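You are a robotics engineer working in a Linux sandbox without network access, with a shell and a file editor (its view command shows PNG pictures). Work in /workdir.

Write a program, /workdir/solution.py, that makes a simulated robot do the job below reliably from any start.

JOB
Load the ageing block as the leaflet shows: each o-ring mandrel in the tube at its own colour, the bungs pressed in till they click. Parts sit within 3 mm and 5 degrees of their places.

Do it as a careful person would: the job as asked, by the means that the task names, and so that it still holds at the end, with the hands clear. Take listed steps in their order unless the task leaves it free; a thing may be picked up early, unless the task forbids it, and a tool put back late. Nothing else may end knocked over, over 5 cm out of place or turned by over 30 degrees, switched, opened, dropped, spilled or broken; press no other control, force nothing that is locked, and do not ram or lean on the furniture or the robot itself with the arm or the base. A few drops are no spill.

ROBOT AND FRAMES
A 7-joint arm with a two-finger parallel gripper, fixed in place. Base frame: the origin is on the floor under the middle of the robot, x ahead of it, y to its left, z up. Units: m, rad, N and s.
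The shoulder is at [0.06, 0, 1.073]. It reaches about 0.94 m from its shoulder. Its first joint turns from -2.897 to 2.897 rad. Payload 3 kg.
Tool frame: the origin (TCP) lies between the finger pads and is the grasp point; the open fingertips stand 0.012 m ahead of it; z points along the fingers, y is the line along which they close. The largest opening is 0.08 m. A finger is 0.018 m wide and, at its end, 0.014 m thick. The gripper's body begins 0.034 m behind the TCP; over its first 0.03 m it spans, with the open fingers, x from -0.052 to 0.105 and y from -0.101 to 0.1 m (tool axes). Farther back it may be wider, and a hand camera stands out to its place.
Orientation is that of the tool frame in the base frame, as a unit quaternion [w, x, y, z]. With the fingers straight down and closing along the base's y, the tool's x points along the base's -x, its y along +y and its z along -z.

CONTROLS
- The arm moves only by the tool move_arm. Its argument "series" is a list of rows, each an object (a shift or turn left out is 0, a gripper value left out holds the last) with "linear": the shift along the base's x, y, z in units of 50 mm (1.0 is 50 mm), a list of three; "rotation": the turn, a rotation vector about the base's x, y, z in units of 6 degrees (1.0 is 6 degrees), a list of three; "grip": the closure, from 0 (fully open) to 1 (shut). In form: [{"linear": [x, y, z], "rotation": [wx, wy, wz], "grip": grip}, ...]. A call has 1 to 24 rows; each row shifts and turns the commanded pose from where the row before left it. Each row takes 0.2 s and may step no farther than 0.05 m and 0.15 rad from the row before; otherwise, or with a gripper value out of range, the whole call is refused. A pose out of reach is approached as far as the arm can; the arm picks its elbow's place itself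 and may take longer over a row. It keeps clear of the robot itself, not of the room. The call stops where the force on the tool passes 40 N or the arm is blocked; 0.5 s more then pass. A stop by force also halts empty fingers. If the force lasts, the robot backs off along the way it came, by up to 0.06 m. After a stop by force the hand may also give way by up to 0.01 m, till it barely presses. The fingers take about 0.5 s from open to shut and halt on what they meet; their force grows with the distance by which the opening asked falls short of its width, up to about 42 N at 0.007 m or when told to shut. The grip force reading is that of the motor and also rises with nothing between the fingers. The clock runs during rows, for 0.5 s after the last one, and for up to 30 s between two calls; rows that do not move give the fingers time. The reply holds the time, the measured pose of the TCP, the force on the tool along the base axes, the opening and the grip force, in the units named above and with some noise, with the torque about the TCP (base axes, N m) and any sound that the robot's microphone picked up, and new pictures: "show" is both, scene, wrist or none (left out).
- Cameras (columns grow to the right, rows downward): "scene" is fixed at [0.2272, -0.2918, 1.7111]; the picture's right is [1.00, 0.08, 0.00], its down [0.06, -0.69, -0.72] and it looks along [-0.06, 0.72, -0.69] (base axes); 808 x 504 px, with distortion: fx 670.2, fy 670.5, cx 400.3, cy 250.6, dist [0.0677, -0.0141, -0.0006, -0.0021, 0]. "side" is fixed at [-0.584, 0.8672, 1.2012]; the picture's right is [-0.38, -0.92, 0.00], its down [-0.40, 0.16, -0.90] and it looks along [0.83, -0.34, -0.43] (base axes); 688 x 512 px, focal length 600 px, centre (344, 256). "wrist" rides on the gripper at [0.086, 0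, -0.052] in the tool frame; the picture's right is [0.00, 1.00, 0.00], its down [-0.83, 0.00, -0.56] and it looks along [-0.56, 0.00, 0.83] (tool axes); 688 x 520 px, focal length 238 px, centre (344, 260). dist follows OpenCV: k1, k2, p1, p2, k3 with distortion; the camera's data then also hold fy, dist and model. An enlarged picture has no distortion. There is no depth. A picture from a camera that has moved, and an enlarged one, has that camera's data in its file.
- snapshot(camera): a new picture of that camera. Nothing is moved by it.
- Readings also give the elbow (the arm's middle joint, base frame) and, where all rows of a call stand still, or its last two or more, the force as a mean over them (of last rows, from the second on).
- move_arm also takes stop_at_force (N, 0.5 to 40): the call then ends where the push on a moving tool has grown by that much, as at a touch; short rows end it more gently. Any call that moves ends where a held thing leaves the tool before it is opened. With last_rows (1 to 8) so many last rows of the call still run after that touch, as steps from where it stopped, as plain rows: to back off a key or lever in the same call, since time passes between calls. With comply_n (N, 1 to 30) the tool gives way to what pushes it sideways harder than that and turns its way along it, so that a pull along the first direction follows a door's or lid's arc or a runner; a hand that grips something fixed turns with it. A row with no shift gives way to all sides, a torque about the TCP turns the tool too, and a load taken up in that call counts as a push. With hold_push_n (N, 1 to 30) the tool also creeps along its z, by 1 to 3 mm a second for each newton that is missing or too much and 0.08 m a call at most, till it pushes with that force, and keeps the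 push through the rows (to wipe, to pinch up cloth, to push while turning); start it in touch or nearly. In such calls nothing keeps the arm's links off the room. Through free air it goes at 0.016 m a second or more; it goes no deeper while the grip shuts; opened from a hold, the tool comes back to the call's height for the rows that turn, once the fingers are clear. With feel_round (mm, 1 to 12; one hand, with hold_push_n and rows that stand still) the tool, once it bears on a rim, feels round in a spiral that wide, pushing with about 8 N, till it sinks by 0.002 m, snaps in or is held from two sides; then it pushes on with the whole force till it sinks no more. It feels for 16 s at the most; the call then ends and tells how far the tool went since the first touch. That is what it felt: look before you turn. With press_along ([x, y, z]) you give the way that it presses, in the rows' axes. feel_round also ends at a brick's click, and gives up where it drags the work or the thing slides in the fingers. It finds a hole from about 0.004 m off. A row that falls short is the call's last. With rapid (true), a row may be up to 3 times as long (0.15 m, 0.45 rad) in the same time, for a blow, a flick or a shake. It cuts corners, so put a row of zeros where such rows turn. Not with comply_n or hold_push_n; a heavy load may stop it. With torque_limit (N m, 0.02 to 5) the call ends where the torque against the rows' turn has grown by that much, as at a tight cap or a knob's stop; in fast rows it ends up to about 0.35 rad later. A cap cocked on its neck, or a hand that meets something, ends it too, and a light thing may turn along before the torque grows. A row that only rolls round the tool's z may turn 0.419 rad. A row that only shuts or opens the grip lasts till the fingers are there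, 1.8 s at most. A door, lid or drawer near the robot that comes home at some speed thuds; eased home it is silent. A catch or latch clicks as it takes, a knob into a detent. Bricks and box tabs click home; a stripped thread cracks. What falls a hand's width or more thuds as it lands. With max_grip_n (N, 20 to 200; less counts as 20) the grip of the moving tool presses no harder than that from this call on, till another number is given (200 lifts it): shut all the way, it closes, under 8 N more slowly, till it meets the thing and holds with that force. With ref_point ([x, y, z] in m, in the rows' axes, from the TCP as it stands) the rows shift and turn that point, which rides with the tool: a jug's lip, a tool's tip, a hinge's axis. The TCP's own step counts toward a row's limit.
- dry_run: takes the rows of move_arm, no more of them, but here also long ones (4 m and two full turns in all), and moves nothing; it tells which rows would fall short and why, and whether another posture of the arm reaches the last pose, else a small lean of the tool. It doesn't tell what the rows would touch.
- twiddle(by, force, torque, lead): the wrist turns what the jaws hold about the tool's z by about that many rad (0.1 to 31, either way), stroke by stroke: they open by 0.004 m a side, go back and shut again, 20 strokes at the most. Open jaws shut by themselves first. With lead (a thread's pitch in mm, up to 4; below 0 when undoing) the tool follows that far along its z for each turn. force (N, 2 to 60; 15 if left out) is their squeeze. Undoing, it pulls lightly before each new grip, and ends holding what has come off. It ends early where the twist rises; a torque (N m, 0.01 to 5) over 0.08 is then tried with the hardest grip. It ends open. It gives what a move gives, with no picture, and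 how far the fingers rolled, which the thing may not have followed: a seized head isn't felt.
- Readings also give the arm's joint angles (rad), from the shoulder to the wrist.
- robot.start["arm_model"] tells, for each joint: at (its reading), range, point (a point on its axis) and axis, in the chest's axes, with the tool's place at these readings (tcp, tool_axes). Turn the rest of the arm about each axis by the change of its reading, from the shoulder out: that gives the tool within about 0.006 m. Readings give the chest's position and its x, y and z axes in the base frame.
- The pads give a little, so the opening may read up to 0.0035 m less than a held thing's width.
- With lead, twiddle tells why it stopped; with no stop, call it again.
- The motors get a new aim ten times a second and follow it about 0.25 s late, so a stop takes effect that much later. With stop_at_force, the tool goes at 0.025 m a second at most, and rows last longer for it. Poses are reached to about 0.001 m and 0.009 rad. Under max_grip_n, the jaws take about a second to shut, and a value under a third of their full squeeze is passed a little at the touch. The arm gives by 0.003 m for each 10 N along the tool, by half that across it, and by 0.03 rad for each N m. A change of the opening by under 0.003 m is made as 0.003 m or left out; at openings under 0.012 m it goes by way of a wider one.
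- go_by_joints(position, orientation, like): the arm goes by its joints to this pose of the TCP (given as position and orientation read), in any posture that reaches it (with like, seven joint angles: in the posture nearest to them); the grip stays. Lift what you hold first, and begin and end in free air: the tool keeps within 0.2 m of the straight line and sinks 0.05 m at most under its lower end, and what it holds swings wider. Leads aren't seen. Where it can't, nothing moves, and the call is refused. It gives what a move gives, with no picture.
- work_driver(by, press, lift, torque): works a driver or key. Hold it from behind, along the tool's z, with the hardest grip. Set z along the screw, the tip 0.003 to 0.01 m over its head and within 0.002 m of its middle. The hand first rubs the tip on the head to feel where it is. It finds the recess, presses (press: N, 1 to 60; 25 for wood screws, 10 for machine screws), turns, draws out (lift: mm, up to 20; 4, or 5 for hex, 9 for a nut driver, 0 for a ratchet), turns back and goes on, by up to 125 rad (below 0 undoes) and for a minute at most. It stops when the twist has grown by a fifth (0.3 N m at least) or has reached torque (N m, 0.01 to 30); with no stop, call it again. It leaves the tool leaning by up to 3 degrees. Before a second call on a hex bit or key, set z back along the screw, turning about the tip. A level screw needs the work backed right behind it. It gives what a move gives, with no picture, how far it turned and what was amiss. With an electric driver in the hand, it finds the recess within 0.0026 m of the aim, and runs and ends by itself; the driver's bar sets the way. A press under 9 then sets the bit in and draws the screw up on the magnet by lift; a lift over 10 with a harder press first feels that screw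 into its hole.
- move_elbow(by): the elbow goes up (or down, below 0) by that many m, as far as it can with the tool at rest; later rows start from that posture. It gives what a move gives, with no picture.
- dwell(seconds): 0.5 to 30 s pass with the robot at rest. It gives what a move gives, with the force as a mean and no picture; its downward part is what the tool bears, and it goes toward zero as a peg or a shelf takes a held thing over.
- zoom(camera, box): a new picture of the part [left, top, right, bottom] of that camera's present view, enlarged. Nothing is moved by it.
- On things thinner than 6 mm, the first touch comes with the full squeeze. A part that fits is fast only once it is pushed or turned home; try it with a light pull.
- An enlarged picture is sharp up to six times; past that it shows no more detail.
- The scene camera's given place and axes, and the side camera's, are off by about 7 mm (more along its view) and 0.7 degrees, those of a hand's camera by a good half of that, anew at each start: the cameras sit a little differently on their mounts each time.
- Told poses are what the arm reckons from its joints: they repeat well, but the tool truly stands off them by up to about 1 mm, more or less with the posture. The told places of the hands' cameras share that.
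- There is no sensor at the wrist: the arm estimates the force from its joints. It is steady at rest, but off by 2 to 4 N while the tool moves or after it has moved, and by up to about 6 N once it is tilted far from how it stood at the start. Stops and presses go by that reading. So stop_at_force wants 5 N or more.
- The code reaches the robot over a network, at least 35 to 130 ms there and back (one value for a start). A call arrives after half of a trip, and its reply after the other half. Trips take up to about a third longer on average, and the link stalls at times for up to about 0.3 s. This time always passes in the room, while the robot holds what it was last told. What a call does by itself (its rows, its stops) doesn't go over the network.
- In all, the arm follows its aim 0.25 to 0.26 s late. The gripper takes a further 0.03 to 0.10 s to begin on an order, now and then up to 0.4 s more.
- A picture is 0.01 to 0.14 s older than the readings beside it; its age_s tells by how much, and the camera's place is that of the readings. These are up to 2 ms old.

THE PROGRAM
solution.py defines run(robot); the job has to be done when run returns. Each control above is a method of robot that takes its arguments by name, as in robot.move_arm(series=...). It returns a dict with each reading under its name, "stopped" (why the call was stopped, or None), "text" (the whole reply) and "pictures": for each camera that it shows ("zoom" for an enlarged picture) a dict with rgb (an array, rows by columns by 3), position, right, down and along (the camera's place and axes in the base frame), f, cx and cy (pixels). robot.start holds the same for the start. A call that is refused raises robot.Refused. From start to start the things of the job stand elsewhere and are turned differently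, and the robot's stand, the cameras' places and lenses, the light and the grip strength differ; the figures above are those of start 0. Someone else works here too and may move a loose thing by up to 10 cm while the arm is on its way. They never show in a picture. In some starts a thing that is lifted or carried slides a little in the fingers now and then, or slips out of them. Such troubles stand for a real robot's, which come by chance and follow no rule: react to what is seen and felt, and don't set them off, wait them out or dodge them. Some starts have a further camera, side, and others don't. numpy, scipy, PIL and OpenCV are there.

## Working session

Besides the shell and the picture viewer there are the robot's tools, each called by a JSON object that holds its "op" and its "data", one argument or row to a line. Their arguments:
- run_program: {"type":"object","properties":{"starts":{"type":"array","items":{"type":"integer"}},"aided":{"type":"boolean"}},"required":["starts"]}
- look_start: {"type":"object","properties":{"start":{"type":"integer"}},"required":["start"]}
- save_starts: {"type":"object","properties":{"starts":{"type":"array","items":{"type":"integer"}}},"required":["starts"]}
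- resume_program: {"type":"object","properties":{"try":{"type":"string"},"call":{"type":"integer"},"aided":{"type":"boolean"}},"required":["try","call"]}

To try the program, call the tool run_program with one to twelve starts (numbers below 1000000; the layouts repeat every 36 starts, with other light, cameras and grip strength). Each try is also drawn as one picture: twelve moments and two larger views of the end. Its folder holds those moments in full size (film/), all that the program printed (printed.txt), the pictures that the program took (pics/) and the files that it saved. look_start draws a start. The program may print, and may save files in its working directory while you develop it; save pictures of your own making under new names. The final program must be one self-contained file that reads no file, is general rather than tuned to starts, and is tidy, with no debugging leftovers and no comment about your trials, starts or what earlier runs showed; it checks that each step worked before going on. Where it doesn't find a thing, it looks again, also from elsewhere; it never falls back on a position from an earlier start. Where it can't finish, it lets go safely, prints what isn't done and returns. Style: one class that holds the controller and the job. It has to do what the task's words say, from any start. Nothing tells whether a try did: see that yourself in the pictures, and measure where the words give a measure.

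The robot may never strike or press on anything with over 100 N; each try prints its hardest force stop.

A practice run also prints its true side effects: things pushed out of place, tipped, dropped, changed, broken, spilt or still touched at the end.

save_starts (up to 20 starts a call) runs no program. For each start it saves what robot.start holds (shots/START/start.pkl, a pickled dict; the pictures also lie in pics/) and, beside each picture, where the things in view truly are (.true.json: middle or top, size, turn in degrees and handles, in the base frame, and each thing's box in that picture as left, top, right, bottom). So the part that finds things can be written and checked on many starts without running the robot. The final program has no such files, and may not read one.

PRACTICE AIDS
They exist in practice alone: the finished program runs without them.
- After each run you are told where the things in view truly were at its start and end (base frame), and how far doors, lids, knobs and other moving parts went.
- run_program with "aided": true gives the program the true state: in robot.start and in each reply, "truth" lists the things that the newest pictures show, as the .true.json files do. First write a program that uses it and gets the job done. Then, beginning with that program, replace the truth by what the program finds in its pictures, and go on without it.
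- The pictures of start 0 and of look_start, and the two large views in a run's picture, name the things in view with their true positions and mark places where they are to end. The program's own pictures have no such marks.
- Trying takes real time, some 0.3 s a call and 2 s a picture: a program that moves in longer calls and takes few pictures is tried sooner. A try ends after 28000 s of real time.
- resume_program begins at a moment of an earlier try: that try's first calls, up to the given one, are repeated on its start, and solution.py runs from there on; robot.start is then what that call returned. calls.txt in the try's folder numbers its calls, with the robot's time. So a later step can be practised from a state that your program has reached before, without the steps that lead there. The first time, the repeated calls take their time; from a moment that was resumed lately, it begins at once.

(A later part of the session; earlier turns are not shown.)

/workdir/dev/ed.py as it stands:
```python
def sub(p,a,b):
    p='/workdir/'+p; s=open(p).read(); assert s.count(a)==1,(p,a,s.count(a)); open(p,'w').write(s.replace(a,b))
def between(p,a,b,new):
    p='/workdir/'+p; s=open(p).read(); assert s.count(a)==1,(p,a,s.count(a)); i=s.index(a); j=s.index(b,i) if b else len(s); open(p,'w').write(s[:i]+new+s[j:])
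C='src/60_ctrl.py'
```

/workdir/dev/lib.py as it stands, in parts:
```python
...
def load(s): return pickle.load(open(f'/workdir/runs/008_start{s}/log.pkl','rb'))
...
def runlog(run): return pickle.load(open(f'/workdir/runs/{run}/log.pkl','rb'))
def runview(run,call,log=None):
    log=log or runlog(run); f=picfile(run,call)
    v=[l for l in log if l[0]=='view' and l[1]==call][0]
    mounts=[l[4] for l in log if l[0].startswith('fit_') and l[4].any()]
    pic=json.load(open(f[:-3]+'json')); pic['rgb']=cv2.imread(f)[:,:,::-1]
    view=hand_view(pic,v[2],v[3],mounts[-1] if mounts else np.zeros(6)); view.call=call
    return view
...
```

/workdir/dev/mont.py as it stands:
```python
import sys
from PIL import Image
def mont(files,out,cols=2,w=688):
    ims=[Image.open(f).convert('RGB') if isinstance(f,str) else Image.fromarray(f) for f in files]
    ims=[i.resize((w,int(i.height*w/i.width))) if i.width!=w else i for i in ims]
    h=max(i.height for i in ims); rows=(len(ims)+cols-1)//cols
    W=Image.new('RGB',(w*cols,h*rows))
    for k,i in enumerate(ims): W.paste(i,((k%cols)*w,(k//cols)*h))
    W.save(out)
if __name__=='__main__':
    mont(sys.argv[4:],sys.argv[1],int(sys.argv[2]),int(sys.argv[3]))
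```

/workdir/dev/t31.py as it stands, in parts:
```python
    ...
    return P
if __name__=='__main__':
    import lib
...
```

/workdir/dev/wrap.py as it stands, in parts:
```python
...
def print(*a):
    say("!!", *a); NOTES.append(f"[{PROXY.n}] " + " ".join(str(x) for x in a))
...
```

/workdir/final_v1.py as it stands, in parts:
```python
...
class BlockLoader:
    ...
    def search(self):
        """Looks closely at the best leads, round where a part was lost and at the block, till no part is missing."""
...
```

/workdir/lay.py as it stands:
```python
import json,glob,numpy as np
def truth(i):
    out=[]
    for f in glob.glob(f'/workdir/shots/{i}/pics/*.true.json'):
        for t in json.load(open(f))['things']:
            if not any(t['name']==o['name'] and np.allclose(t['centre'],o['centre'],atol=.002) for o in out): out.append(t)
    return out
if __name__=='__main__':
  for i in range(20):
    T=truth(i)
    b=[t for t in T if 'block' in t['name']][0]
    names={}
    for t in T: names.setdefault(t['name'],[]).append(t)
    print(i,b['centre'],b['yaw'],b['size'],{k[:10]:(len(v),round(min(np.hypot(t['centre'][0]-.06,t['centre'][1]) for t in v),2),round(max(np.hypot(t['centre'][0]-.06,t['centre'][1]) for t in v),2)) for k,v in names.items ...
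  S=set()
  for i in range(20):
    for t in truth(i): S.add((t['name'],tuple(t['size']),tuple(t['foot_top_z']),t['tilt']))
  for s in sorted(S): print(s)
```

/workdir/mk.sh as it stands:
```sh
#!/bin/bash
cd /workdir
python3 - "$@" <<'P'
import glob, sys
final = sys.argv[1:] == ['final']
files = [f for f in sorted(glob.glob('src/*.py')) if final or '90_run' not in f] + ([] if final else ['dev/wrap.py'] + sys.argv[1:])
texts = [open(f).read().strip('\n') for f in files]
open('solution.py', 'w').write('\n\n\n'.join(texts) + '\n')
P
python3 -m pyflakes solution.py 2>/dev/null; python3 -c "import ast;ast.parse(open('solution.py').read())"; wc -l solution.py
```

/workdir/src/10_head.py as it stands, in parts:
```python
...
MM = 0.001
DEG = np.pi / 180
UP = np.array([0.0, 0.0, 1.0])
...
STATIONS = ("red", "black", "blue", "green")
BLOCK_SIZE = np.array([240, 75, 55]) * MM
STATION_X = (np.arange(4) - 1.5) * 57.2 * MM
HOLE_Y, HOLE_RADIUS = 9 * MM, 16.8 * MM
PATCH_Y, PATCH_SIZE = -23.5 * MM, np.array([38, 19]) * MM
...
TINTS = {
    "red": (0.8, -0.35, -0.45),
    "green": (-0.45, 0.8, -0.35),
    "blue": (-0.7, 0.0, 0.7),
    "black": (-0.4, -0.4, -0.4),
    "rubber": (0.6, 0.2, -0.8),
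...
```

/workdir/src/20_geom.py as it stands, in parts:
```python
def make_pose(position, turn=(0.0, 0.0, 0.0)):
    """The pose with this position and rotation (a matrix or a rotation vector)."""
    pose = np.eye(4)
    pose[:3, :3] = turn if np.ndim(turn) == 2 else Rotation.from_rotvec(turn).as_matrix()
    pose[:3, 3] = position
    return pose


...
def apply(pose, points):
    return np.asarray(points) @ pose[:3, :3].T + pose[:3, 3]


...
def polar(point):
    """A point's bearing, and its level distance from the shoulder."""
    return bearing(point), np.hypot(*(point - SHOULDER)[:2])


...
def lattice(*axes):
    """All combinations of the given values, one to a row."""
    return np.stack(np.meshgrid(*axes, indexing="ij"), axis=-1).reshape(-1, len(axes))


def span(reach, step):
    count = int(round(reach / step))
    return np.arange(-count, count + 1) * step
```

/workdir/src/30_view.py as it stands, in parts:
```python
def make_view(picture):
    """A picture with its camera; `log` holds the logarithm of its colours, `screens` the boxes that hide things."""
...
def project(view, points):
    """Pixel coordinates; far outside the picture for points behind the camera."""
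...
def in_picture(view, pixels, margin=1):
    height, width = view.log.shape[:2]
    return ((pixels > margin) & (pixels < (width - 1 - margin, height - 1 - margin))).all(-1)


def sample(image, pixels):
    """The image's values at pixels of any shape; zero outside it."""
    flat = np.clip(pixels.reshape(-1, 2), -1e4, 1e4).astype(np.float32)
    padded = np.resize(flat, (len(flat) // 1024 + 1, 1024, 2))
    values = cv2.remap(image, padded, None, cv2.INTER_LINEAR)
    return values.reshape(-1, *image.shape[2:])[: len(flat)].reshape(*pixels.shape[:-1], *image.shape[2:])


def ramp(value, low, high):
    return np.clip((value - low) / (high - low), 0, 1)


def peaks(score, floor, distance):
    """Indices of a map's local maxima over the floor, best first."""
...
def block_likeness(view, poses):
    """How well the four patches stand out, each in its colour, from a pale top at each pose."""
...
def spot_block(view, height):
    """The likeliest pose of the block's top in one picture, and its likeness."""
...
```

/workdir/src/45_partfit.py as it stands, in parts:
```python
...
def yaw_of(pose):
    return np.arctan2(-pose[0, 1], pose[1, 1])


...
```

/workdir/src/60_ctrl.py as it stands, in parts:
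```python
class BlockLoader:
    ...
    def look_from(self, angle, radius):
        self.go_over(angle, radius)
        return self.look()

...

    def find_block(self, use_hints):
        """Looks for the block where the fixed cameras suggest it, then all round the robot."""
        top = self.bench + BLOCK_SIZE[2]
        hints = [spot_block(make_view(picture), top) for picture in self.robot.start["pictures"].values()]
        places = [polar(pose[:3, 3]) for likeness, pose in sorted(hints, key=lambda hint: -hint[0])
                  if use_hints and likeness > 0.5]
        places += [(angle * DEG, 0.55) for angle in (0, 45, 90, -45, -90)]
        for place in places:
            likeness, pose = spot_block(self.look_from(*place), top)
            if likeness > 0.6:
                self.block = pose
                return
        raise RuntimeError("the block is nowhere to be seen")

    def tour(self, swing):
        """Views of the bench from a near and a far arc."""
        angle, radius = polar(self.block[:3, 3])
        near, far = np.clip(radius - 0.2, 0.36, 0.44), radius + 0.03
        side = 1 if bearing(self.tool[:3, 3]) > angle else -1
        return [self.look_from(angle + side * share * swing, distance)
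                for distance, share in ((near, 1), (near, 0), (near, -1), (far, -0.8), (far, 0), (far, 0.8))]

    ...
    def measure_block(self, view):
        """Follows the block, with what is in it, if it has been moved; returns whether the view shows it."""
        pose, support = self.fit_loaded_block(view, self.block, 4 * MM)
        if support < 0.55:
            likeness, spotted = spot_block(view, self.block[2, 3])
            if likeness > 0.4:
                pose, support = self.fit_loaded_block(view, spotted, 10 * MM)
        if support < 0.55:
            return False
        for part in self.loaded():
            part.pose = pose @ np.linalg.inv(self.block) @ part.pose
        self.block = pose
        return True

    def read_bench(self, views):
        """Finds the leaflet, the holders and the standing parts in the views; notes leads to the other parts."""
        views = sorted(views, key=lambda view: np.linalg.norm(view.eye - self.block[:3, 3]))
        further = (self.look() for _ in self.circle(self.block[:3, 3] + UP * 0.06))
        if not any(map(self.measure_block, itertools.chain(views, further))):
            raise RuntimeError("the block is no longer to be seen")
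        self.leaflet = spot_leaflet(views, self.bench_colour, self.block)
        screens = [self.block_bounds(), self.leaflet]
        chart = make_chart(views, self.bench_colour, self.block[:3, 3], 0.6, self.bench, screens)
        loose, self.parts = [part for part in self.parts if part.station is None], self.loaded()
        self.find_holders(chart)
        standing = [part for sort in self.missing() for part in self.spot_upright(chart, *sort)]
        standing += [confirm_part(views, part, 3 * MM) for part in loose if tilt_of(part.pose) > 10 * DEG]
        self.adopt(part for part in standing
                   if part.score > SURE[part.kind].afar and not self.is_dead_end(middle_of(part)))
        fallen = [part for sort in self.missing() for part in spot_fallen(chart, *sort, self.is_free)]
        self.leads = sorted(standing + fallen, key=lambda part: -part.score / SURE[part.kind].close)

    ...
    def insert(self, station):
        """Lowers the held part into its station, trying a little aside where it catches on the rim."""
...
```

View /workdir/runs/040_start170/film.png

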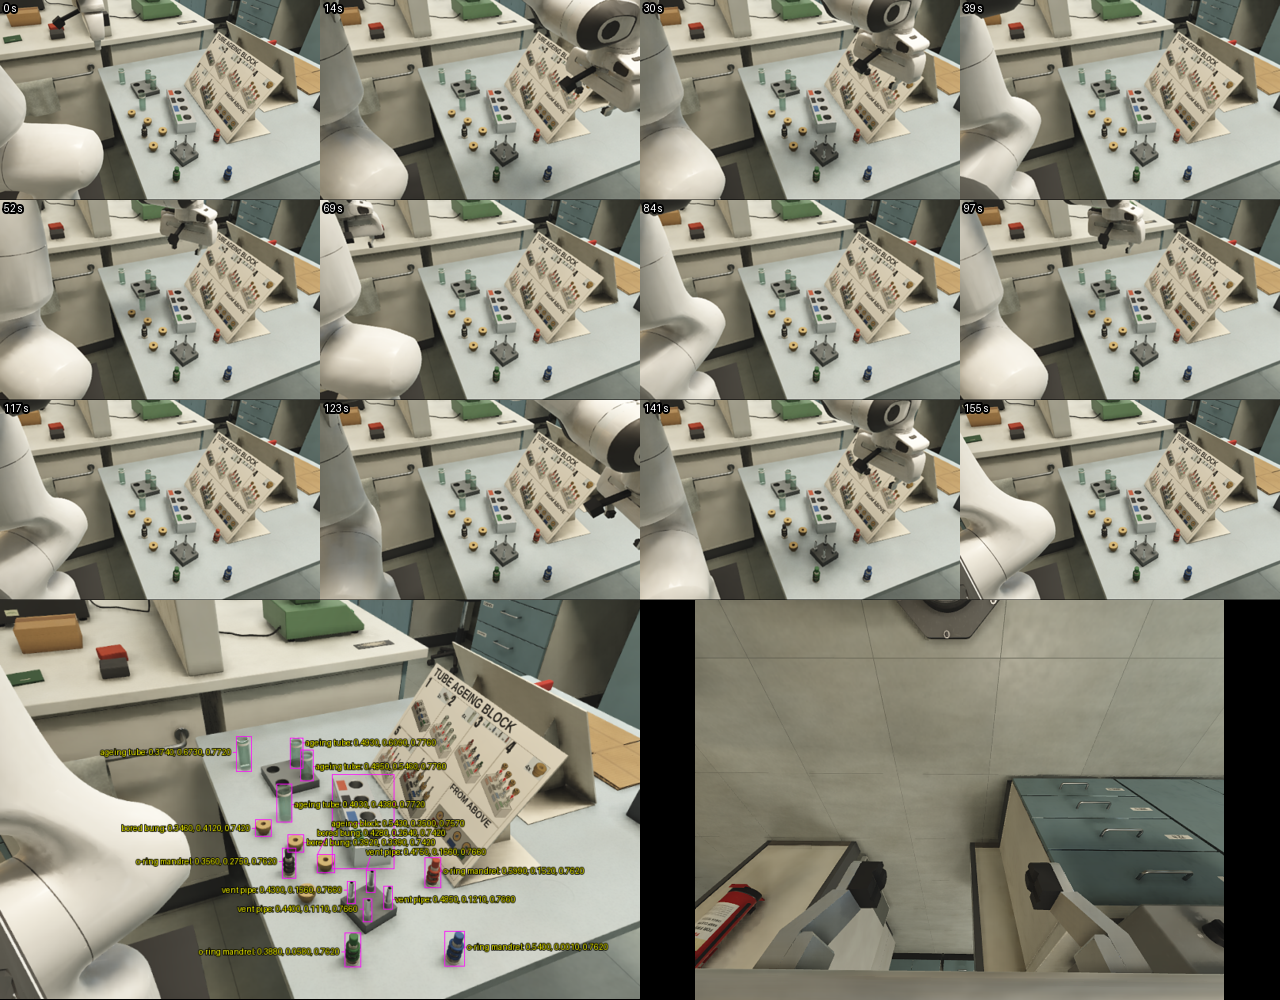

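```bash
cd /workdir; grep -n "def spot_block" src/*.py; python3 - <<'E'
import re
s=open('final_v1.py').read()
for name in ("spot_block","make_view","tint_map","hand_view"):
    m=re.search(r"def %s\(.*?(?=\n\n\n)"%name, s, re.S); print(m.group(0) if m else name+" none"); print()
E
sed -n 1,200p dev/lib.py | grep -n "^def " 
```

```text
src/30_view.py:73:def spot_block(view, height):
def spot_block(view, height):
    """The likeliest pose of the block's top in one picture, and its likeness."""
    xs = ys = span(1.0, 5 * MM)
    cells = lattice(xs, ys, [height])
    blueness = sample(view.log, project(view, cells)) @ TINTS["blue"]
    blueness = cv2.blur(blueness.reshape(len(xs), len(ys)).astype(np.float32), (3, 3))
    blueness -= cv2.blur(blueness, (15, 15))
    spots = [np.array([xs[i], ys[j], height]) for i, j in peaks(blueness, 0.1, 3)[:40]]
    blue_patch = make_pose([-STATION_X[STATIONS.index("blue")], -PATCH_Y, 0])
    turns = np.array([make_pose([0, 0, 0], UP * yaw) @ blue_patch for yaw in np.arange(0, 360, 2) * DEG])
    best = (0.0, None)
    for spot in spots:
        poses = np.concatenate([make_pose(spot + shift) @ turns for shift in lattice(*[span(4 * MM, 4 * MM)] * 2, [0])])
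        likeness = block_likeness(view, poses)
        if likeness.max() > best[0]:
            best = (likeness.max(), poses[likeness >= 0.98 * likeness.max()].mean(0))
    if best[1] is None:
        return best
    return best[0], make_pose(best[1][:3, 3], UP * np.arctan2(best[1][1, 0], best[1][0, 0]))

def make_view(picture):
    """A picture with its camera; `log` holds the logarithm of its colours, `screens` the boxes that hide things."""
    return Record(
        log=np.log(picture["rgb"].astype(np.float32) + 12),
        eye=np.array(picture["position"], float),
        axes=np.array([picture["right"], picture["down"], picture["along"]], float),
        focal=picture["f"],
        centre=np.array([picture["cx"], picture["cy"]]) - 0.5,
        radial=np.array(picture.get("dist", (0.0, 0.0)))[:2],
        tool=None,
        screens=[],
        slopes={},
    )

tint_map none

def hand_view(picture, tool, opening, mount):
    """A view of the hand camera, placed by the tool's pose and the calibrated mount."""
    view = make_view(picture)
    view.tool, view.opening, view.told_axes = tool, opening, view.axes
    aim_view(view, mount)
    return view

7:def lview(l,mount=np.zeros(6),opening=.08):
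9:def rgb_of(view): return np.clip(np.exp(view.log)-12+.5,0,255).astype(np.uint8)
10:def draw(img,view,pts,col=(255,0,255),r=1):
15:def load(s): return pickle.load(open(f'/workdir/runs/008_start{s}/log.pkl','rb'))
16:def kind_of(t): return {'ageing tube':'tube','o-ring mandrel':'mandrel','vent pipe':'pipe','bored bung':'bung'}.get(t['name'])
17:def truth_parts(T):
25:def overlay(view,part,pose,**k):
29:def picfile(run,call):
34:def runlog(run): return pickle.load(open(f'/workdir/runs/{run}/log.pkl','rb'))
35:def runview(run,call,log=None):
42:def mkjob(state):
45:def falls(run):
```

View /workdir/runs/040_start170/pics/007_wrist.png

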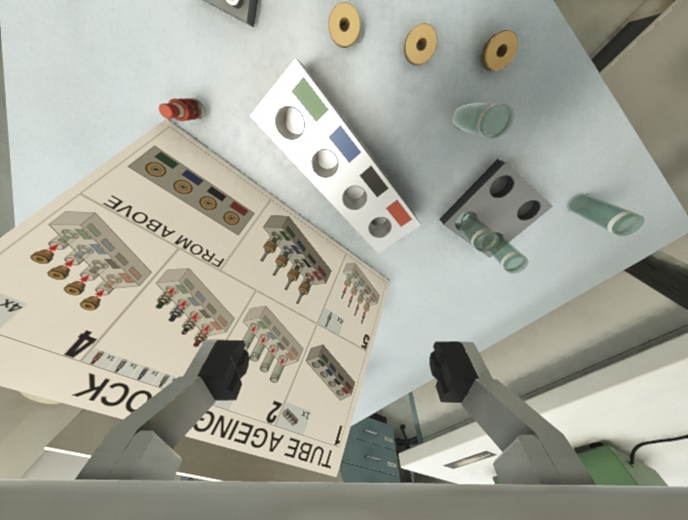

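```bash
cd /workdir; sed -n 48,72p src/30_view.py; sed -n 29,44p dev/lib.py; cat > dev/t41.py <<'E'
import sys; sys.path.insert(0,'dev'); 
from lib import *
run='040_start170'; log=runlog(run)
true=make_pose([0.543,0.35,0.7845],UP*-103*DEG)
for l in log:
    if l[0]=='view' and l[1]<18:
        v=runview(run,l[1],log); lk,p=spot_block(v,0.785)
        poses=np.array([make_pose([x,y,0])@true@make_pose([0,0,0],UP*a*DEG) for x in np.arange(-8,9,2)*MM for y in np.arange(-8,9,2)*MM for a in (-3,0,3)])
        L=block_likeness(v,poses); b=poses[L.argmax()]
        print(l[1], round(lk,2), None if p is None else (p[:2,3].round(3), round(yaw_of(p)/DEG)), 'at truth', L.max().round(2))
        if L.max()>0.2:
            for x,n in zip(STATION_X,STATIONS):
                print('   ',n, np.exp(sample(v.log,project(v,apply(b,[[x,PATCH_Y,0],[x,HOLE_Y,0],[x+.028,-.005,0]])))).round()-12 .__int__() if 0 else (np.exp(sample(v.log,project(v,apply(b,[[x,PATCH_Y,0],[x,HOLE_Y,0],[x+.028,-.005,0]]))))-12).round().tolist())
E
python3 dev/t41.py
```

```text
    """Indices of a map's local maxima over the floor, best first."""
    size = 2 * distance + 1
    tops = cv2.dilate(score.astype(np.float32), np.ones((size, size), np.uint8))
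    found = np.argwhere((score.astype(np.float32) >= tops) & (score > floor))
    kept = []
    for index in found[np.argsort(-score[tuple(found.T)])]:
        if all(np.abs(index - other).max() > distance for other in kept):
            kept.append(index)
    return kept


def block_likeness(view, poses):
    """How well the four patches stand out, each in its colour, from a pale top at each pose."""
    inside = lattice([-11 * MM, 0, 11 * MM], [-3 * MM, 3 * MM], [0.0])
    beside = lattice([-27.5 * MM, 27.5 * MM], [-3 * MM, 3 * MM], [0.0])
    patches = lattice(STATION_X, [PATCH_Y], [0.0])[:, None] + np.vstack([inside, beside])
    points = np.einsum("nij,ksj->nksi", poses[:, :3, :3], patches) + poses[:, None, None, :3, 3]
    pixels = project(view, points)
    colours = sample(view.log, pixels)
    step = colours[:, :, : len(inside)] - colours[:, :, len(inside):].mean(2, keepdims=True)
    tinted = (step * np.array([TINTS[name] for name in STATIONS])[:, None]).sum(-1)
    likeness = ramp(tinted, 0.05, 0.45) * ramp(-step.mean(-1), 0.1, 0.4)
    return (likeness.mean(2) * in_picture(view, pixels).all(2)).prod(1) ** 0.25


def picfile(run,call):
    d=f'/workdir/runs/{run}'
    calls=[int(l.split()[0][1:]) for l in open(d+'/texts.txt') if re.match(r'#\d+ (snapshot|zoom)',l)]
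    files=[f for f in sorted(glob.glob(d+'/pics/*.png'),key=lambda f:int(os.path.basename(f).split('_')[0])) if not os.path.basename(f).startswith('000')]
    return files[len(files)-len(calls):][calls.index(call)]
def runlog(run): return pickle.load(open(f'/workdir/runs/{run}/log.pkl','rb'))
def runview(run,call,log=None):
    log=log or runlog(run); f=picfile(run,call)
    v=[l for l in log if l[0]=='view' and l[1]==call][0]
    mounts=[l[4] for l in log if l[0].startswith('fit_') and l[4].any()]
    pic=json.load(open(f[:-3]+'json')); pic['rgb']=cv2.imread(f)[:,:,::-1]
    view=hand_view(pic,v[2],v[3],mounts[-1] if mounts else np.zeros(6)); view.call=call
    return view
def mkjob(state):
    job=BlockLoader.__new__(BlockLoader); vars(job).update(pickle.loads(pickle.dumps(state))); job.can_reach=lambda poses: True; job.holders={{"rack":"tube","stand":"pipe"}.get(k,k):v for k,v in job.holders.items()}
    return job
2 0.51 (array([0.546, 0.358]), -104) at truth 0.53
    red [[170.0, 88.0, 67.0], [92.0, 92.0, 84.0], [207.0, 206.0, 197.0]]
    black [[65.0, 63.0, 56.0], [102.0, 100.0, 92.0], [236.0, 235.0, 229.0]]
    blue [[119.0, 134.0, 162.0], [194.0, 190.0, 179.0], [253.0, 254.0, 255.0]]
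    green [[151.0, 172.0, 135.0], [215.0, 212.0, 201.0], [253.0, 254.0, 254.0]]
4 0.54 (array([0.546, 0.358]), -104) at truth 0.56
    red [[160.0, 83.0, 63.0], [100.0, 99.0, 91.0], [197.0, 197.0, 188.0]]
    black [[62.0, 58.0, 53.0], [121.0, 118.0, 109.0], [226.0, 224.0, 215.0]]
    blue [[106.0, 121.0, 147.0], [212.0, 209.0, 199.0], [252.0, 255.0, 255.0]]
    green [[142.0, 163.0, 127.0], [241.0, 240.0, 234.0], [253.0, 255.0, 255.0]]
6 0.53 (array([0.546, 0.358]), -104) at truth 0.56
    red [[166.0, 85.0, 67.0], [107.0, 106.0, 97.0], [209.0, 208.0, 199.0]]
    black [[66.0, 62.0, 56.0], [114.0, 112.0, 103.0], [245.0, 243.0, 235.0]]
    blue [[116.0, 132.0, 160.0], [233.0, 230.0, 221.0], [255.0, 255.0, 255.0]]
    green [[152.0, 175.0, 136.0], [255.0, 255.0, 253.0], [255.0, 255.0, 255.0]]
8 0.11 (array([0.714, 0.363]), -120) at truth 0.0
10 0.48 (array([0.545, 0.359]), -103) at truth 0.51
    red [[186.0, 96.0, 72.0], [82.0, 82.0, 75.0], [218.0, 216.0, 209.0]]
    black [[83.0, 78.0, 71.0], [102.0, 101.0, 92.0], [244.0, 246.0, 242.0]]
    blue [[127.0, 142.0, 170.0], [103.0, 101.0, 91.0], [253.0, 255.0, 255.0]]
    green [[145.0, 167.0, 130.0], [101.0, 98.0, 88.0], [253.0, 255.0, 255.0]]
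12 0.0 None at truth 0.0
15 0.0 None at truth 0.0
17 0.0 None at truth 0.0
```

```bash
cd /workdir; cat > dev/t42.py <<'E'
import sys; sys.path.insert(0,'dev'); 
from lib import *
import lib, glob
from multiprocessing import Pool
def likeness2(view, poses, lo, hi):
    inside = lattice([-11 * MM, 0, 11 * MM], [-3 * MM, 3 * MM], [0.0])
    beside = lattice([-27.5 * MM, 27.5 * MM], [-3 * MM, 3 * MM], [0.0])
    patches = lattice(STATION_X, [PATCH_Y], [0.0])[:, None] + np.vstack([inside, beside])
    points = np.einsum("nij,ksj->nksi", poses[:, :3, :3], patches) + poses[:, None, None, :3, 3]
    pixels = project(view, points)
    colours = sample(view.log, pixels)
    step = colours[:, :, : len(inside)] - colours[:, :, len(inside):].mean(2, keepdims=True)
    tinted = (step * np.array([TINTS[name] for name in STATIONS])[:, None]).sum(-1)
    out=[]
    for a,b in zip(lo,hi):
        likeness = ramp(tinted, a, b) * ramp(-step.mean(-1), 0.1, 0.4)
        out.append((likeness.mean(2) * in_picture(view, pixels).all(2)).prod(1) ** 0.25)
    return np.array(out)
def scan(view, true, height=0.785):
    xs = ys = span(1.0, 5 * MM)
    cells = lattice(xs, ys, [height])
    blueness = sample(view.log, project(view, cells)) @ TINTS["blue"]
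    blueness = cv2.blur(blueness.reshape(len(xs), len(ys)).astype(np.float32), (3, 3))
    blueness -= cv2.blur(blueness, (15, 15))
    spots = [np.array([xs[i], ys[j], height]) for i, j in peaks(blueness, 0.1, 3)[:40]]
    blue_patch = make_pose([-STATION_X[STATIONS.index("blue")], -PATCH_Y, 0])
    turns = np.array([make_pose([0, 0, 0], UP * yaw) @ blue_patch for yaw in np.arange(0, 360, 2) * DEG])
    T=np.zeros(2);F=np.zeros(2)
    for spot in spots:
        poses = np.concatenate([make_pose(spot + shift) @ turns for shift in lattice(*[span(4 * MM, 4 * MM)] * 2, [0])])
        L=likeness2(view,poses,(0.05,0.03),(0.45,0.25))
        near=np.linalg.norm(poses[:,:2,3]-true[:2,3],axis=1)<0.04
        T=np.maximum(T,(L*near).max(1)); F=np.maximum(F,(L*~near).max(1))
    return T,F
def one(d):
    run=os.path.basename(d); log=runlog(run)
    st=[l for l in log if l[0]=='read_bench']
    true=st[0][2]['block'] if st else make_pose([0.543,0.35,0.785])
    calls=[l[1] for l in log if l[0]=='view'][:7]
    res=[scan(runview(run,c,log),true) for c in calls]
    fixed=[]
    for cam in ('scene','side','wrist'):
        f=f'{d}/pics/000_{cam}.png'
        if os.path.exists(f):
            pic=json.load(open(f[:-3]+'json')); pic['rgb']=cv2.imread(f)[:,:,::-1]; fixed.append(scan(make_view(pic),true))
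    return run,np.array(res),np.array(fixed)
if __name__=='__main__':
    ds=sorted(glob.glob('/workdir/runs/03[459]_*')+glob.glob('/workdir/runs/040_*'))
    np.set_printoptions(precision=2,suppress=True)
    with Pool(4) as p:
        for run,r,f in p.imap(one,ds): print(run[4:],'first',r[0,0],'min',np.array([x[x>0].min(initial=1) for x in r[:,0].T]),'false',r[:,1].max(0),'| fixed best',f[:,0].max(0),'false',f[:,1].max(0))
E
nproc; OMP_NUM_THREADS=1 python3 dev/t42.py
```

```text
2
start108 first [0.45 0.68] min [0.43 0.66] false [0.17 0.31] | fixed best [0.84 1.  ] false [0.31 0.54]
start109 first [0.53 0.79] min [0.53 0.78] false [0.26 0.43] | fixed best [0.89 1.  ] false [0.28 0.44]
start110 first [0.54 0.79] min [0.53 0.78] false [0.37 0.59] | fixed best [0.79 1.  ] false [0.53 0.79]
start111 first [0.54 0.79] min [0.53 0.77] false [0.22 0.36] | fixed best [0.8 1. ] false [0.25 0.42]
start112 first [0.72 1.  ] min [0.71 0.09] false [0.17 0.35] | fixed best [0.76 0.98] false [0.28 0.48]
start113 first [0.52 0.77] min [0.52 0.77] false [0.23 0.38] | fixed best [0.81 1.  ] false [0.18 0.33]
start90 first [0.35 0.54] min [0.35 0.54] false [0.29 0.48] | fixed best [0.82 1.  ] false [0.34 0.56]
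start91 first [0.55 0.81] min [0.02 0.05] false [0.26 0.4 ] | fixed best [0.83 1.  ] false [0.35 0.51]
start114 first [0.7 1. ] min [0.7 0. ] false [0.29 0.48] | fixed best [0.87 1.  ] false [0.38 0.57]
start115 first [0.5  0.74] min [0.18 0.31] false [0.26 0.42] | fixed best [0.84 1.  ] false [0.27 0.47]
start116 first [0.55 0.8 ] min [0.55 0.8 ] false [0.24 0.39] | fixed best [0.87 1.  ] false [0.25 0.41]
start117 first [0.74 0.94] min [0.7  0.93] false [0.24 0.38] | fixed best [0.84 1.  ] false [0.58 0.78]
start118 first [0.57 0.83] min [0.51 0.75] false [0.19 0.31] | fixed best [0.78 1.  ] false [0.55 0.78]
start119 first [0.61 0.88] min [0.61 0.88] false [0.26 0.41] | fixed best [0.85 1.  ] false [0.25 0.43]
start120 first [0.46 0.69] min [0.46 0.69] false [0.17 0.29] | fixed best [0.87 1.  ] false [0.42 0.66]
start121 first [0.54 0.8 ] min [0.54 0.8 ] false [0.07 0.18] | fixed best [0.87 1.  ] false [0.51 0.76]
start122 first [0.53 0.79] min [0.53 0.79] false [0.15 0.23] | fixed best [0.78 0.99] false [0.3  0.46]
start123 first [0.46 0.7 ] min [0.44 0.67] false [0.22 0.35] | fixed best [0.85 1.  ] false [0.34 0.58]
start25 first [0.54 0.79] min [0.53 0.78] false [0.2  0.36] | fixed best [0.85 1.  ] false [0.43 0.66]
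start27 first [0.61 0.86] min [0.6  0.86] false [0.24 0.38] | fixed best [0.77 1.  ] false [0.58 0.84]
start89 first [0.63 0.86] min [0.61 0.86] false [0.22 0.34] | fixed best [0.88 1.  ] false [0.23 0.39]
start144 first [0.55 0.81] min [0.55 0.08] false [0.29 0.45] | fixed best [0.81 1.  ] false [0.29 0.42]
start145 first [0.51 0.75] min [0.51 0.75] false [0.1  0.22] | fixed best [0.83 1.  ] false [0.3  0.51]
start164 first [0.59 0.85] min [0.57 0.83] false [0.19 0.34] | fixed best [0.81 1.  ] false [0.25 0.4 ]
start165 first [0.73 1.  ] min [0.73 1.  ] false [0.19 0.35] | fixed best [0.86 1.  ] false [0.18 0.29]
start166 first [0.58 0.84] min [0.56 0.81] false [0.29 0.48] | fixed best [0.84 1.  ] false [0.2  0.38]
start167 first [0.69 1.  ] min [0.65 0.97] false [0.39 0.65] | fixed best [0.85 1.  ] false [0.25 0.4 ]
start168 first [0.53 0.78] min [0.53 0.78] false [0.32 0.5 ] | fixed best [0.88 1.  ] false [0.36 0.56]
start169 first [0.57 0.83] min [0.54 0.79] false [0.25 0.42] | fixed best [0.9 1. ] false [0.49 0.71]
start170 first [0.51 0.75] min [0.48 0.73] false [0.12 0.22] | fixed best [0.86 1.  ] false [0.42 0.62]
start171 first [0.65 0.89] min [0.61 0.88] false [0.27 0.42] | fixed best [0.85 1.  ] false [0.28 0.48]
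start172 first [0.6  0.85] min [0.59 0.84] false [0.37 0.54] | fixed best [0.8 1. ] false [0.44 0.67]
start173 first [0.62 0.89] min [0.62 0.89] false [0.24 0.4 ] | fixed best [0.88 1.  ] false [0.2  0.34]
```

```bash
cd /workdir; ls runs/040_start165/film; python3 - <<'E'
import sys; sys.path.insert(0,'dev')
from lib import *
fs=sorted(glob.glob('runs/040_start165/film/*'))
ims=[cv2.imread(f) for f in ['runs/040_start165/pics/000_scene.png', fs[1]]]
cv2.imwrite('pics/m165.png', np.hstack([cv2.resize(i,(640,400)) for i in ims]))
E
```

```text
00_0s.png
01_59s.png
02_109s.png
03_167s.png
04_266s.png
05_427s.png
06_664s.png
07_867s.png
08_1074s.png
09_1256s.png
10_1552s.png
11_1904s.png
```

View /workdir/pics/m165.png

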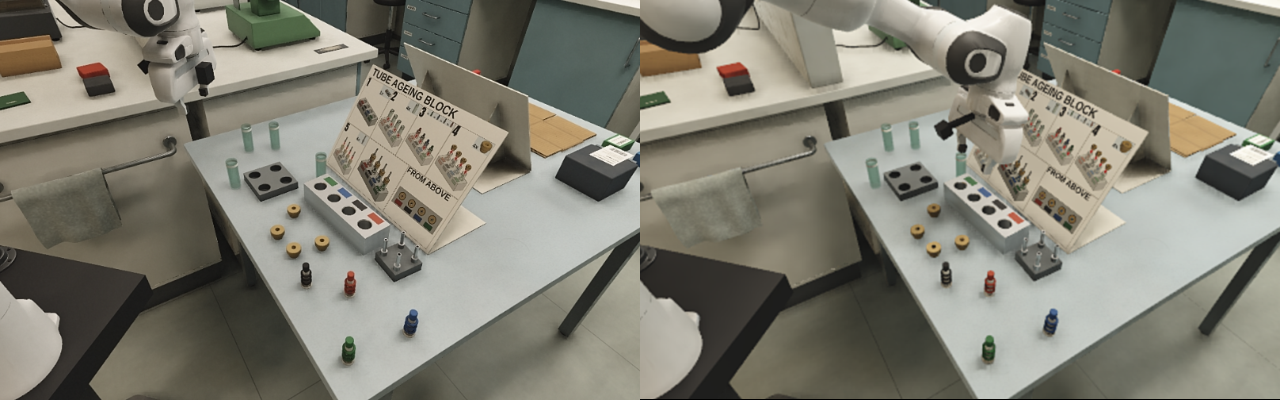

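```bash
cd /workdir; python3 - <<'E'
import sys; sys.path.insert(0,'dev')
from ed import *
between(C,'    def find_block(self, use_hints):','    def tour(self, swing):','''    def find_block(self, use_hints):
        """Looks where the fixed cameras suggest the block, then all round the robot, till enough views agree on it."""
        top = self.bench + BLOCK_SIZE[2]
        hints = [spot_block(make_view(picture), top) for picture in self.robot.start["pictures"].values()]
        finds = sorted((hint for hint in hints if use_hints and hint[0] > 0.4), key=lambda hint: -hint[0])
        places = [polar(pose[:3, 3]) for _, pose in finds]
        places += [(angle * DEG, 0.55) for angle in (20, 50, 80, 0, -25, -55, -85)]
        for place in places:
            likeness, pose = spot_block(self.look_from(*place), top)
            if likeness > 0.2:
                finds.append((likeness, pose))
                if sum(share for share, other in finds if np.linalg.norm((pose - other)[:3, 3]) < 50 * MM
                       and pose[:3, 0] @ other[:3, 0] > np.cos(15 * DEG)) > 0.65:
                    self.block = pose
                    return
        raise RuntimeError("the block is nowhere to be seen")

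''')
sub(C,"            if likeness > 0.4:\n                pose, support = self.fit_loaded_block","            if likeness > 0.2:\n                pose, support = self.fit_loaded_block")
E
./mk.sh; grep -n "def bench_colour" -A16 src/*.py | cut -d- -f3- | head -30;  grep -n "SURE = " -A8 src/*.py | cut -c1-200
```

```text
2009 solution.py
src/50_spot.py:37:def bench_colour(views, block):
    """The colour of the bench: the palest and bluest of what lies round the block."""
    points = apply(block, lattice(span(0.2, 0.01), span(0.12, 0.01), [-BLOCK_SIZE[2]]))
    colours = []
    for view in views:
        pixels = project(view, points)
        colours.append(sample(view.log, pixels)[sample(open_pixels(view, [block_box(block)]), pixels) > 0.99])
    colours = np.concatenate(colours)
    paleness = colours @ SHADE_AXES.T @ [1, -3, -3]
    return np.median(colours[paleness > np.percentile(paleness, 60)], axis=0)


def shade_map(view, bench, name):
    """How much each pixel is of the named shade, from 0 to 1."""
    middle, spread = (np.array(values, np.float32) for values in SHADES[name])
    off = ((cv2.GaussianBlur(view.log, (0, 0), 0.8) - bench) @ SHADE_AXES.T - middle) / spread
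    return 1 / (1 + np.einsum("...c,...c", off, off) ** 2 / 2)
src/15_parts.py:45:SURE = {
src/15_parts.py-46-    "tube": Record(afar=0.3, found=0.27, close=0.28, seated=0.3, slid=0.1),
src/15_parts.py-47-    "mandrel": Record(afar=0.5, found=0.4, close=0.45, seated=0.27, slid=0.06),
src/15_parts.py-48-    "bung": Record(afar=0.66, found=0.52, close=0.55, seated=0.5, slid=0.15),
src/15_parts.py-49-    "pipe": Record(afar=0.36, found=0.42, close=0.5, seated=0.45, slid=0.1),
src/15_parts.py-50-}
```

```bash
cd /workdir; cat > dev/t43.py <<'E'
import glob,re,collections,numpy as np,sys
D=collections.defaultdict(list)
for f in sorted(sum([glob.glob(g+'/detail.txt') for g in sys.argv[1:]],[])):
    run=f.split('/')[1][4:]; L=open(f).read().split('\n')
    b=[l for l in L if l.startswith('bench')]
    if not b: continue
    it=re.findall(r'(\w+)~?:([\d.]+)',b[0])
    if len(it)!=16: print(run,'first bench has',len(it))
    for n,s in it: D['afar '+n].append((float(s),run))
    phase='cal'; kind=None; n=0
    for l in L:
        if l.startswith('bench'): phase='other'
        if l.startswith('!!'): phase='other'
        m=re.match(r'(tube|mandrel|bung|pipe) (\d) tilt (\d+)',l)
        if m: kind=m[1]; st=m[2]; phase='pick' if m[3]=='0' else 'other'; n=0; continue
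        if l.startswith('   in:') and phase=='carry': phase='seated'
        m=re.match(r'   (\w+)#(\d+) ([\d.]+)',l)
        if not m: continue
        name,s=m[1],float(m[3]); k=kind+(st if kind=='mandrel' else '') if kind else ''
        if phase=='cal': D['cal block'].append((s,run))
        elif phase=='pick' and name==kind:
            n+=1; D[f'close{n} {k}'].append((s,run))
            if n==2: phase='carry'
        elif phase=='carry': D[f'carry {kind}: {name}'].append((s,run))
        elif phase=='seated' and name==kind: D[f'seated {k}'].append((s,run))
for k in sorted(D):
    v=sorted(D[k]); a=np.array([x[0] for x in v]); print(f'{k:24s} n={len(v):4d} p5={np.percentile(a,5):.2f} med={np.median(a):.2f} lowest', ' '.join(f'{s:.2f}({r[5:]})' for s,r in v[:3]))
E
python3 dev/t43.py 'runs/03[459]_*' 'runs/040_*'
```

```text
afar bla                 n=  32 p5=0.64 med=0.68 lowest 0.62(173) 0.63(25) 0.64(145)
afar blu                 n=  32 p5=0.60 med=0.68 lowest 0.58(173) 0.60(110) 0.60(165)
afar bun                 n= 128 p5=0.78 med=0.86 lowest 0.68(89) 0.72(90) 0.76(90)
afar gre                 n=  32 p5=0.58 med=0.66 lowest 0.52(173) 0.57(90) 0.59(110)
afar pip                 n= 128 p5=0.48 med=0.57 lowest 0.43(108) 0.45(173) 0.46(118)
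afar red                 n=  32 p5=0.59 med=0.67 lowest 0.58(173) 0.58(90) 0.60(122)
afar tub                 n= 128 p5=0.42 med=0.50 lowest 0.37(122) 0.38(108) 0.39(90)
cal block                n= 192 p5=0.94 med=0.98 lowest 0.89(145) 0.91(116) 0.92(110)
carry bung: block        n= 127 p5=0.83 med=0.96 lowest 0.72(112) 0.77(114) 0.78(112)
carry bung: held         n= 777 p5=0.61 med=0.71 lowest 0.48(116) 0.48(165) 0.49(165)
carry bung: tube         n= 127 p5=0.45 med=0.52 lowest 0.36(91) 0.44(145) 0.44(165)
carry mandrel: block     n= 126 p5=0.81 med=0.94 lowest 0.77(167) 0.77(167) 0.78(112)
carry mandrel: held      n= 756 p5=0.60 med=0.69 lowest 0.50(27) 0.51(27) 0.54(112)
carry mandrel: tube      n= 126 p5=0.42 med=0.50 lowest 0.37(145) 0.40(114) 0.41(145)
carry pipe: block        n= 127 p5=0.91 med=0.96 lowest 0.89(167) 0.90(114) 0.90(167)
carry pipe: bung         n= 127 p5=0.84 med=0.89 lowest 0.77(165) 0.78(114) 0.81(121)
carry pipe: held         n= 762 p5=0.69 med=0.74 lowest 0.52(25) 0.54(116) 0.62(25)
carry tube: block        n= 254 p5=0.90 med=0.95 lowest 0.77(114) 0.77(114) 0.79(167)
carry tube: held         n= 762 p5=0.42 med=0.50 lowest 0.36(108) 0.36(145) 0.37(165)
close1 bung              n= 128 p5=0.83 med=0.87 lowest 0.79(165) 0.80(169) 0.82(110)
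close1 mandrel0          n=  32 p5=0.74 med=0.77 lowest 0.72(108) 0.73(164) 0.75(112)
close1 mandrel1          n=  32 p5=0.74 med=0.78 lowest 0.73(108) 0.73(123) 0.75(112)
close1 mandrel2          n=  32 p5=0.74 med=0.77 lowest 0.72(108) 0.74(112) 0.74(164)
close1 mandrel3          n=  31 p5=0.71 med=0.75 lowest 0.71(108) 0.71(118) 0.71(164)
close1 pipe              n= 129 p5=0.79 med=0.86 lowest 0.72(112) 0.76(113) 0.77(116)
close1 tube              n= 129 p5=0.43 med=0.53 lowest 0.40(164) 0.41(121) 0.41(172)
close2 bung              n= 128 p5=0.73 med=0.78 lowest 0.70(108) 0.71(108) 0.71(111)
close2 mandrel0          n=  32 p5=0.75 med=0.78 lowest 0.73(108) 0.74(122) 0.76(110)
close2 mandrel1          n=  32 p5=0.76 med=0.79 lowest 0.74(121) 0.75(167) 0.76(108)
close2 mandrel2          n=  32 p5=0.75 med=0.79 lowest 0.74(108) 0.74(118) 0.75(121)
close2 mandrel3          n=  31 p5=0.70 med=0.75 lowest 0.69(108) 0.70(109) 0.70(118)
close2 pipe              n= 129 p5=0.72 med=0.83 lowest 0.69(110) 0.70(112) 0.70(145)
close2 tube              n= 129 p5=0.45 med=0.54 lowest 0.39(167) 0.40(108) 0.44(145)
seated bung              n= 127 p5=0.81 med=0.87 lowest 0.74(144) 0.78(118) 0.79(144)
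seated mandrel0          n=  32 p5=0.54 med=0.58 lowest 0.52(165) 0.53(114) 0.54(90)
seated mandrel1          n=  31 p5=0.54 med=0.59 lowest 0.52(121) 0.53(89) 0.54(166)
seated mandrel2          n=  32 p5=0.44 med=0.48 lowest 0.39(25) 0.43(166) 0.44(114)
seated mandrel3          n=  31 p5=0.35 med=0.39 lowest 0.34(114) 0.35(144) 0.36(117)
seated pipe              n= 127 p5=0.76 med=0.82 lowest 0.72(121) 0.73(122) 0.74(112)
seated tube              n= 127 p5=0.51 med=0.57 lowest 0.48(112) 0.49(121) 0.50(121)
```

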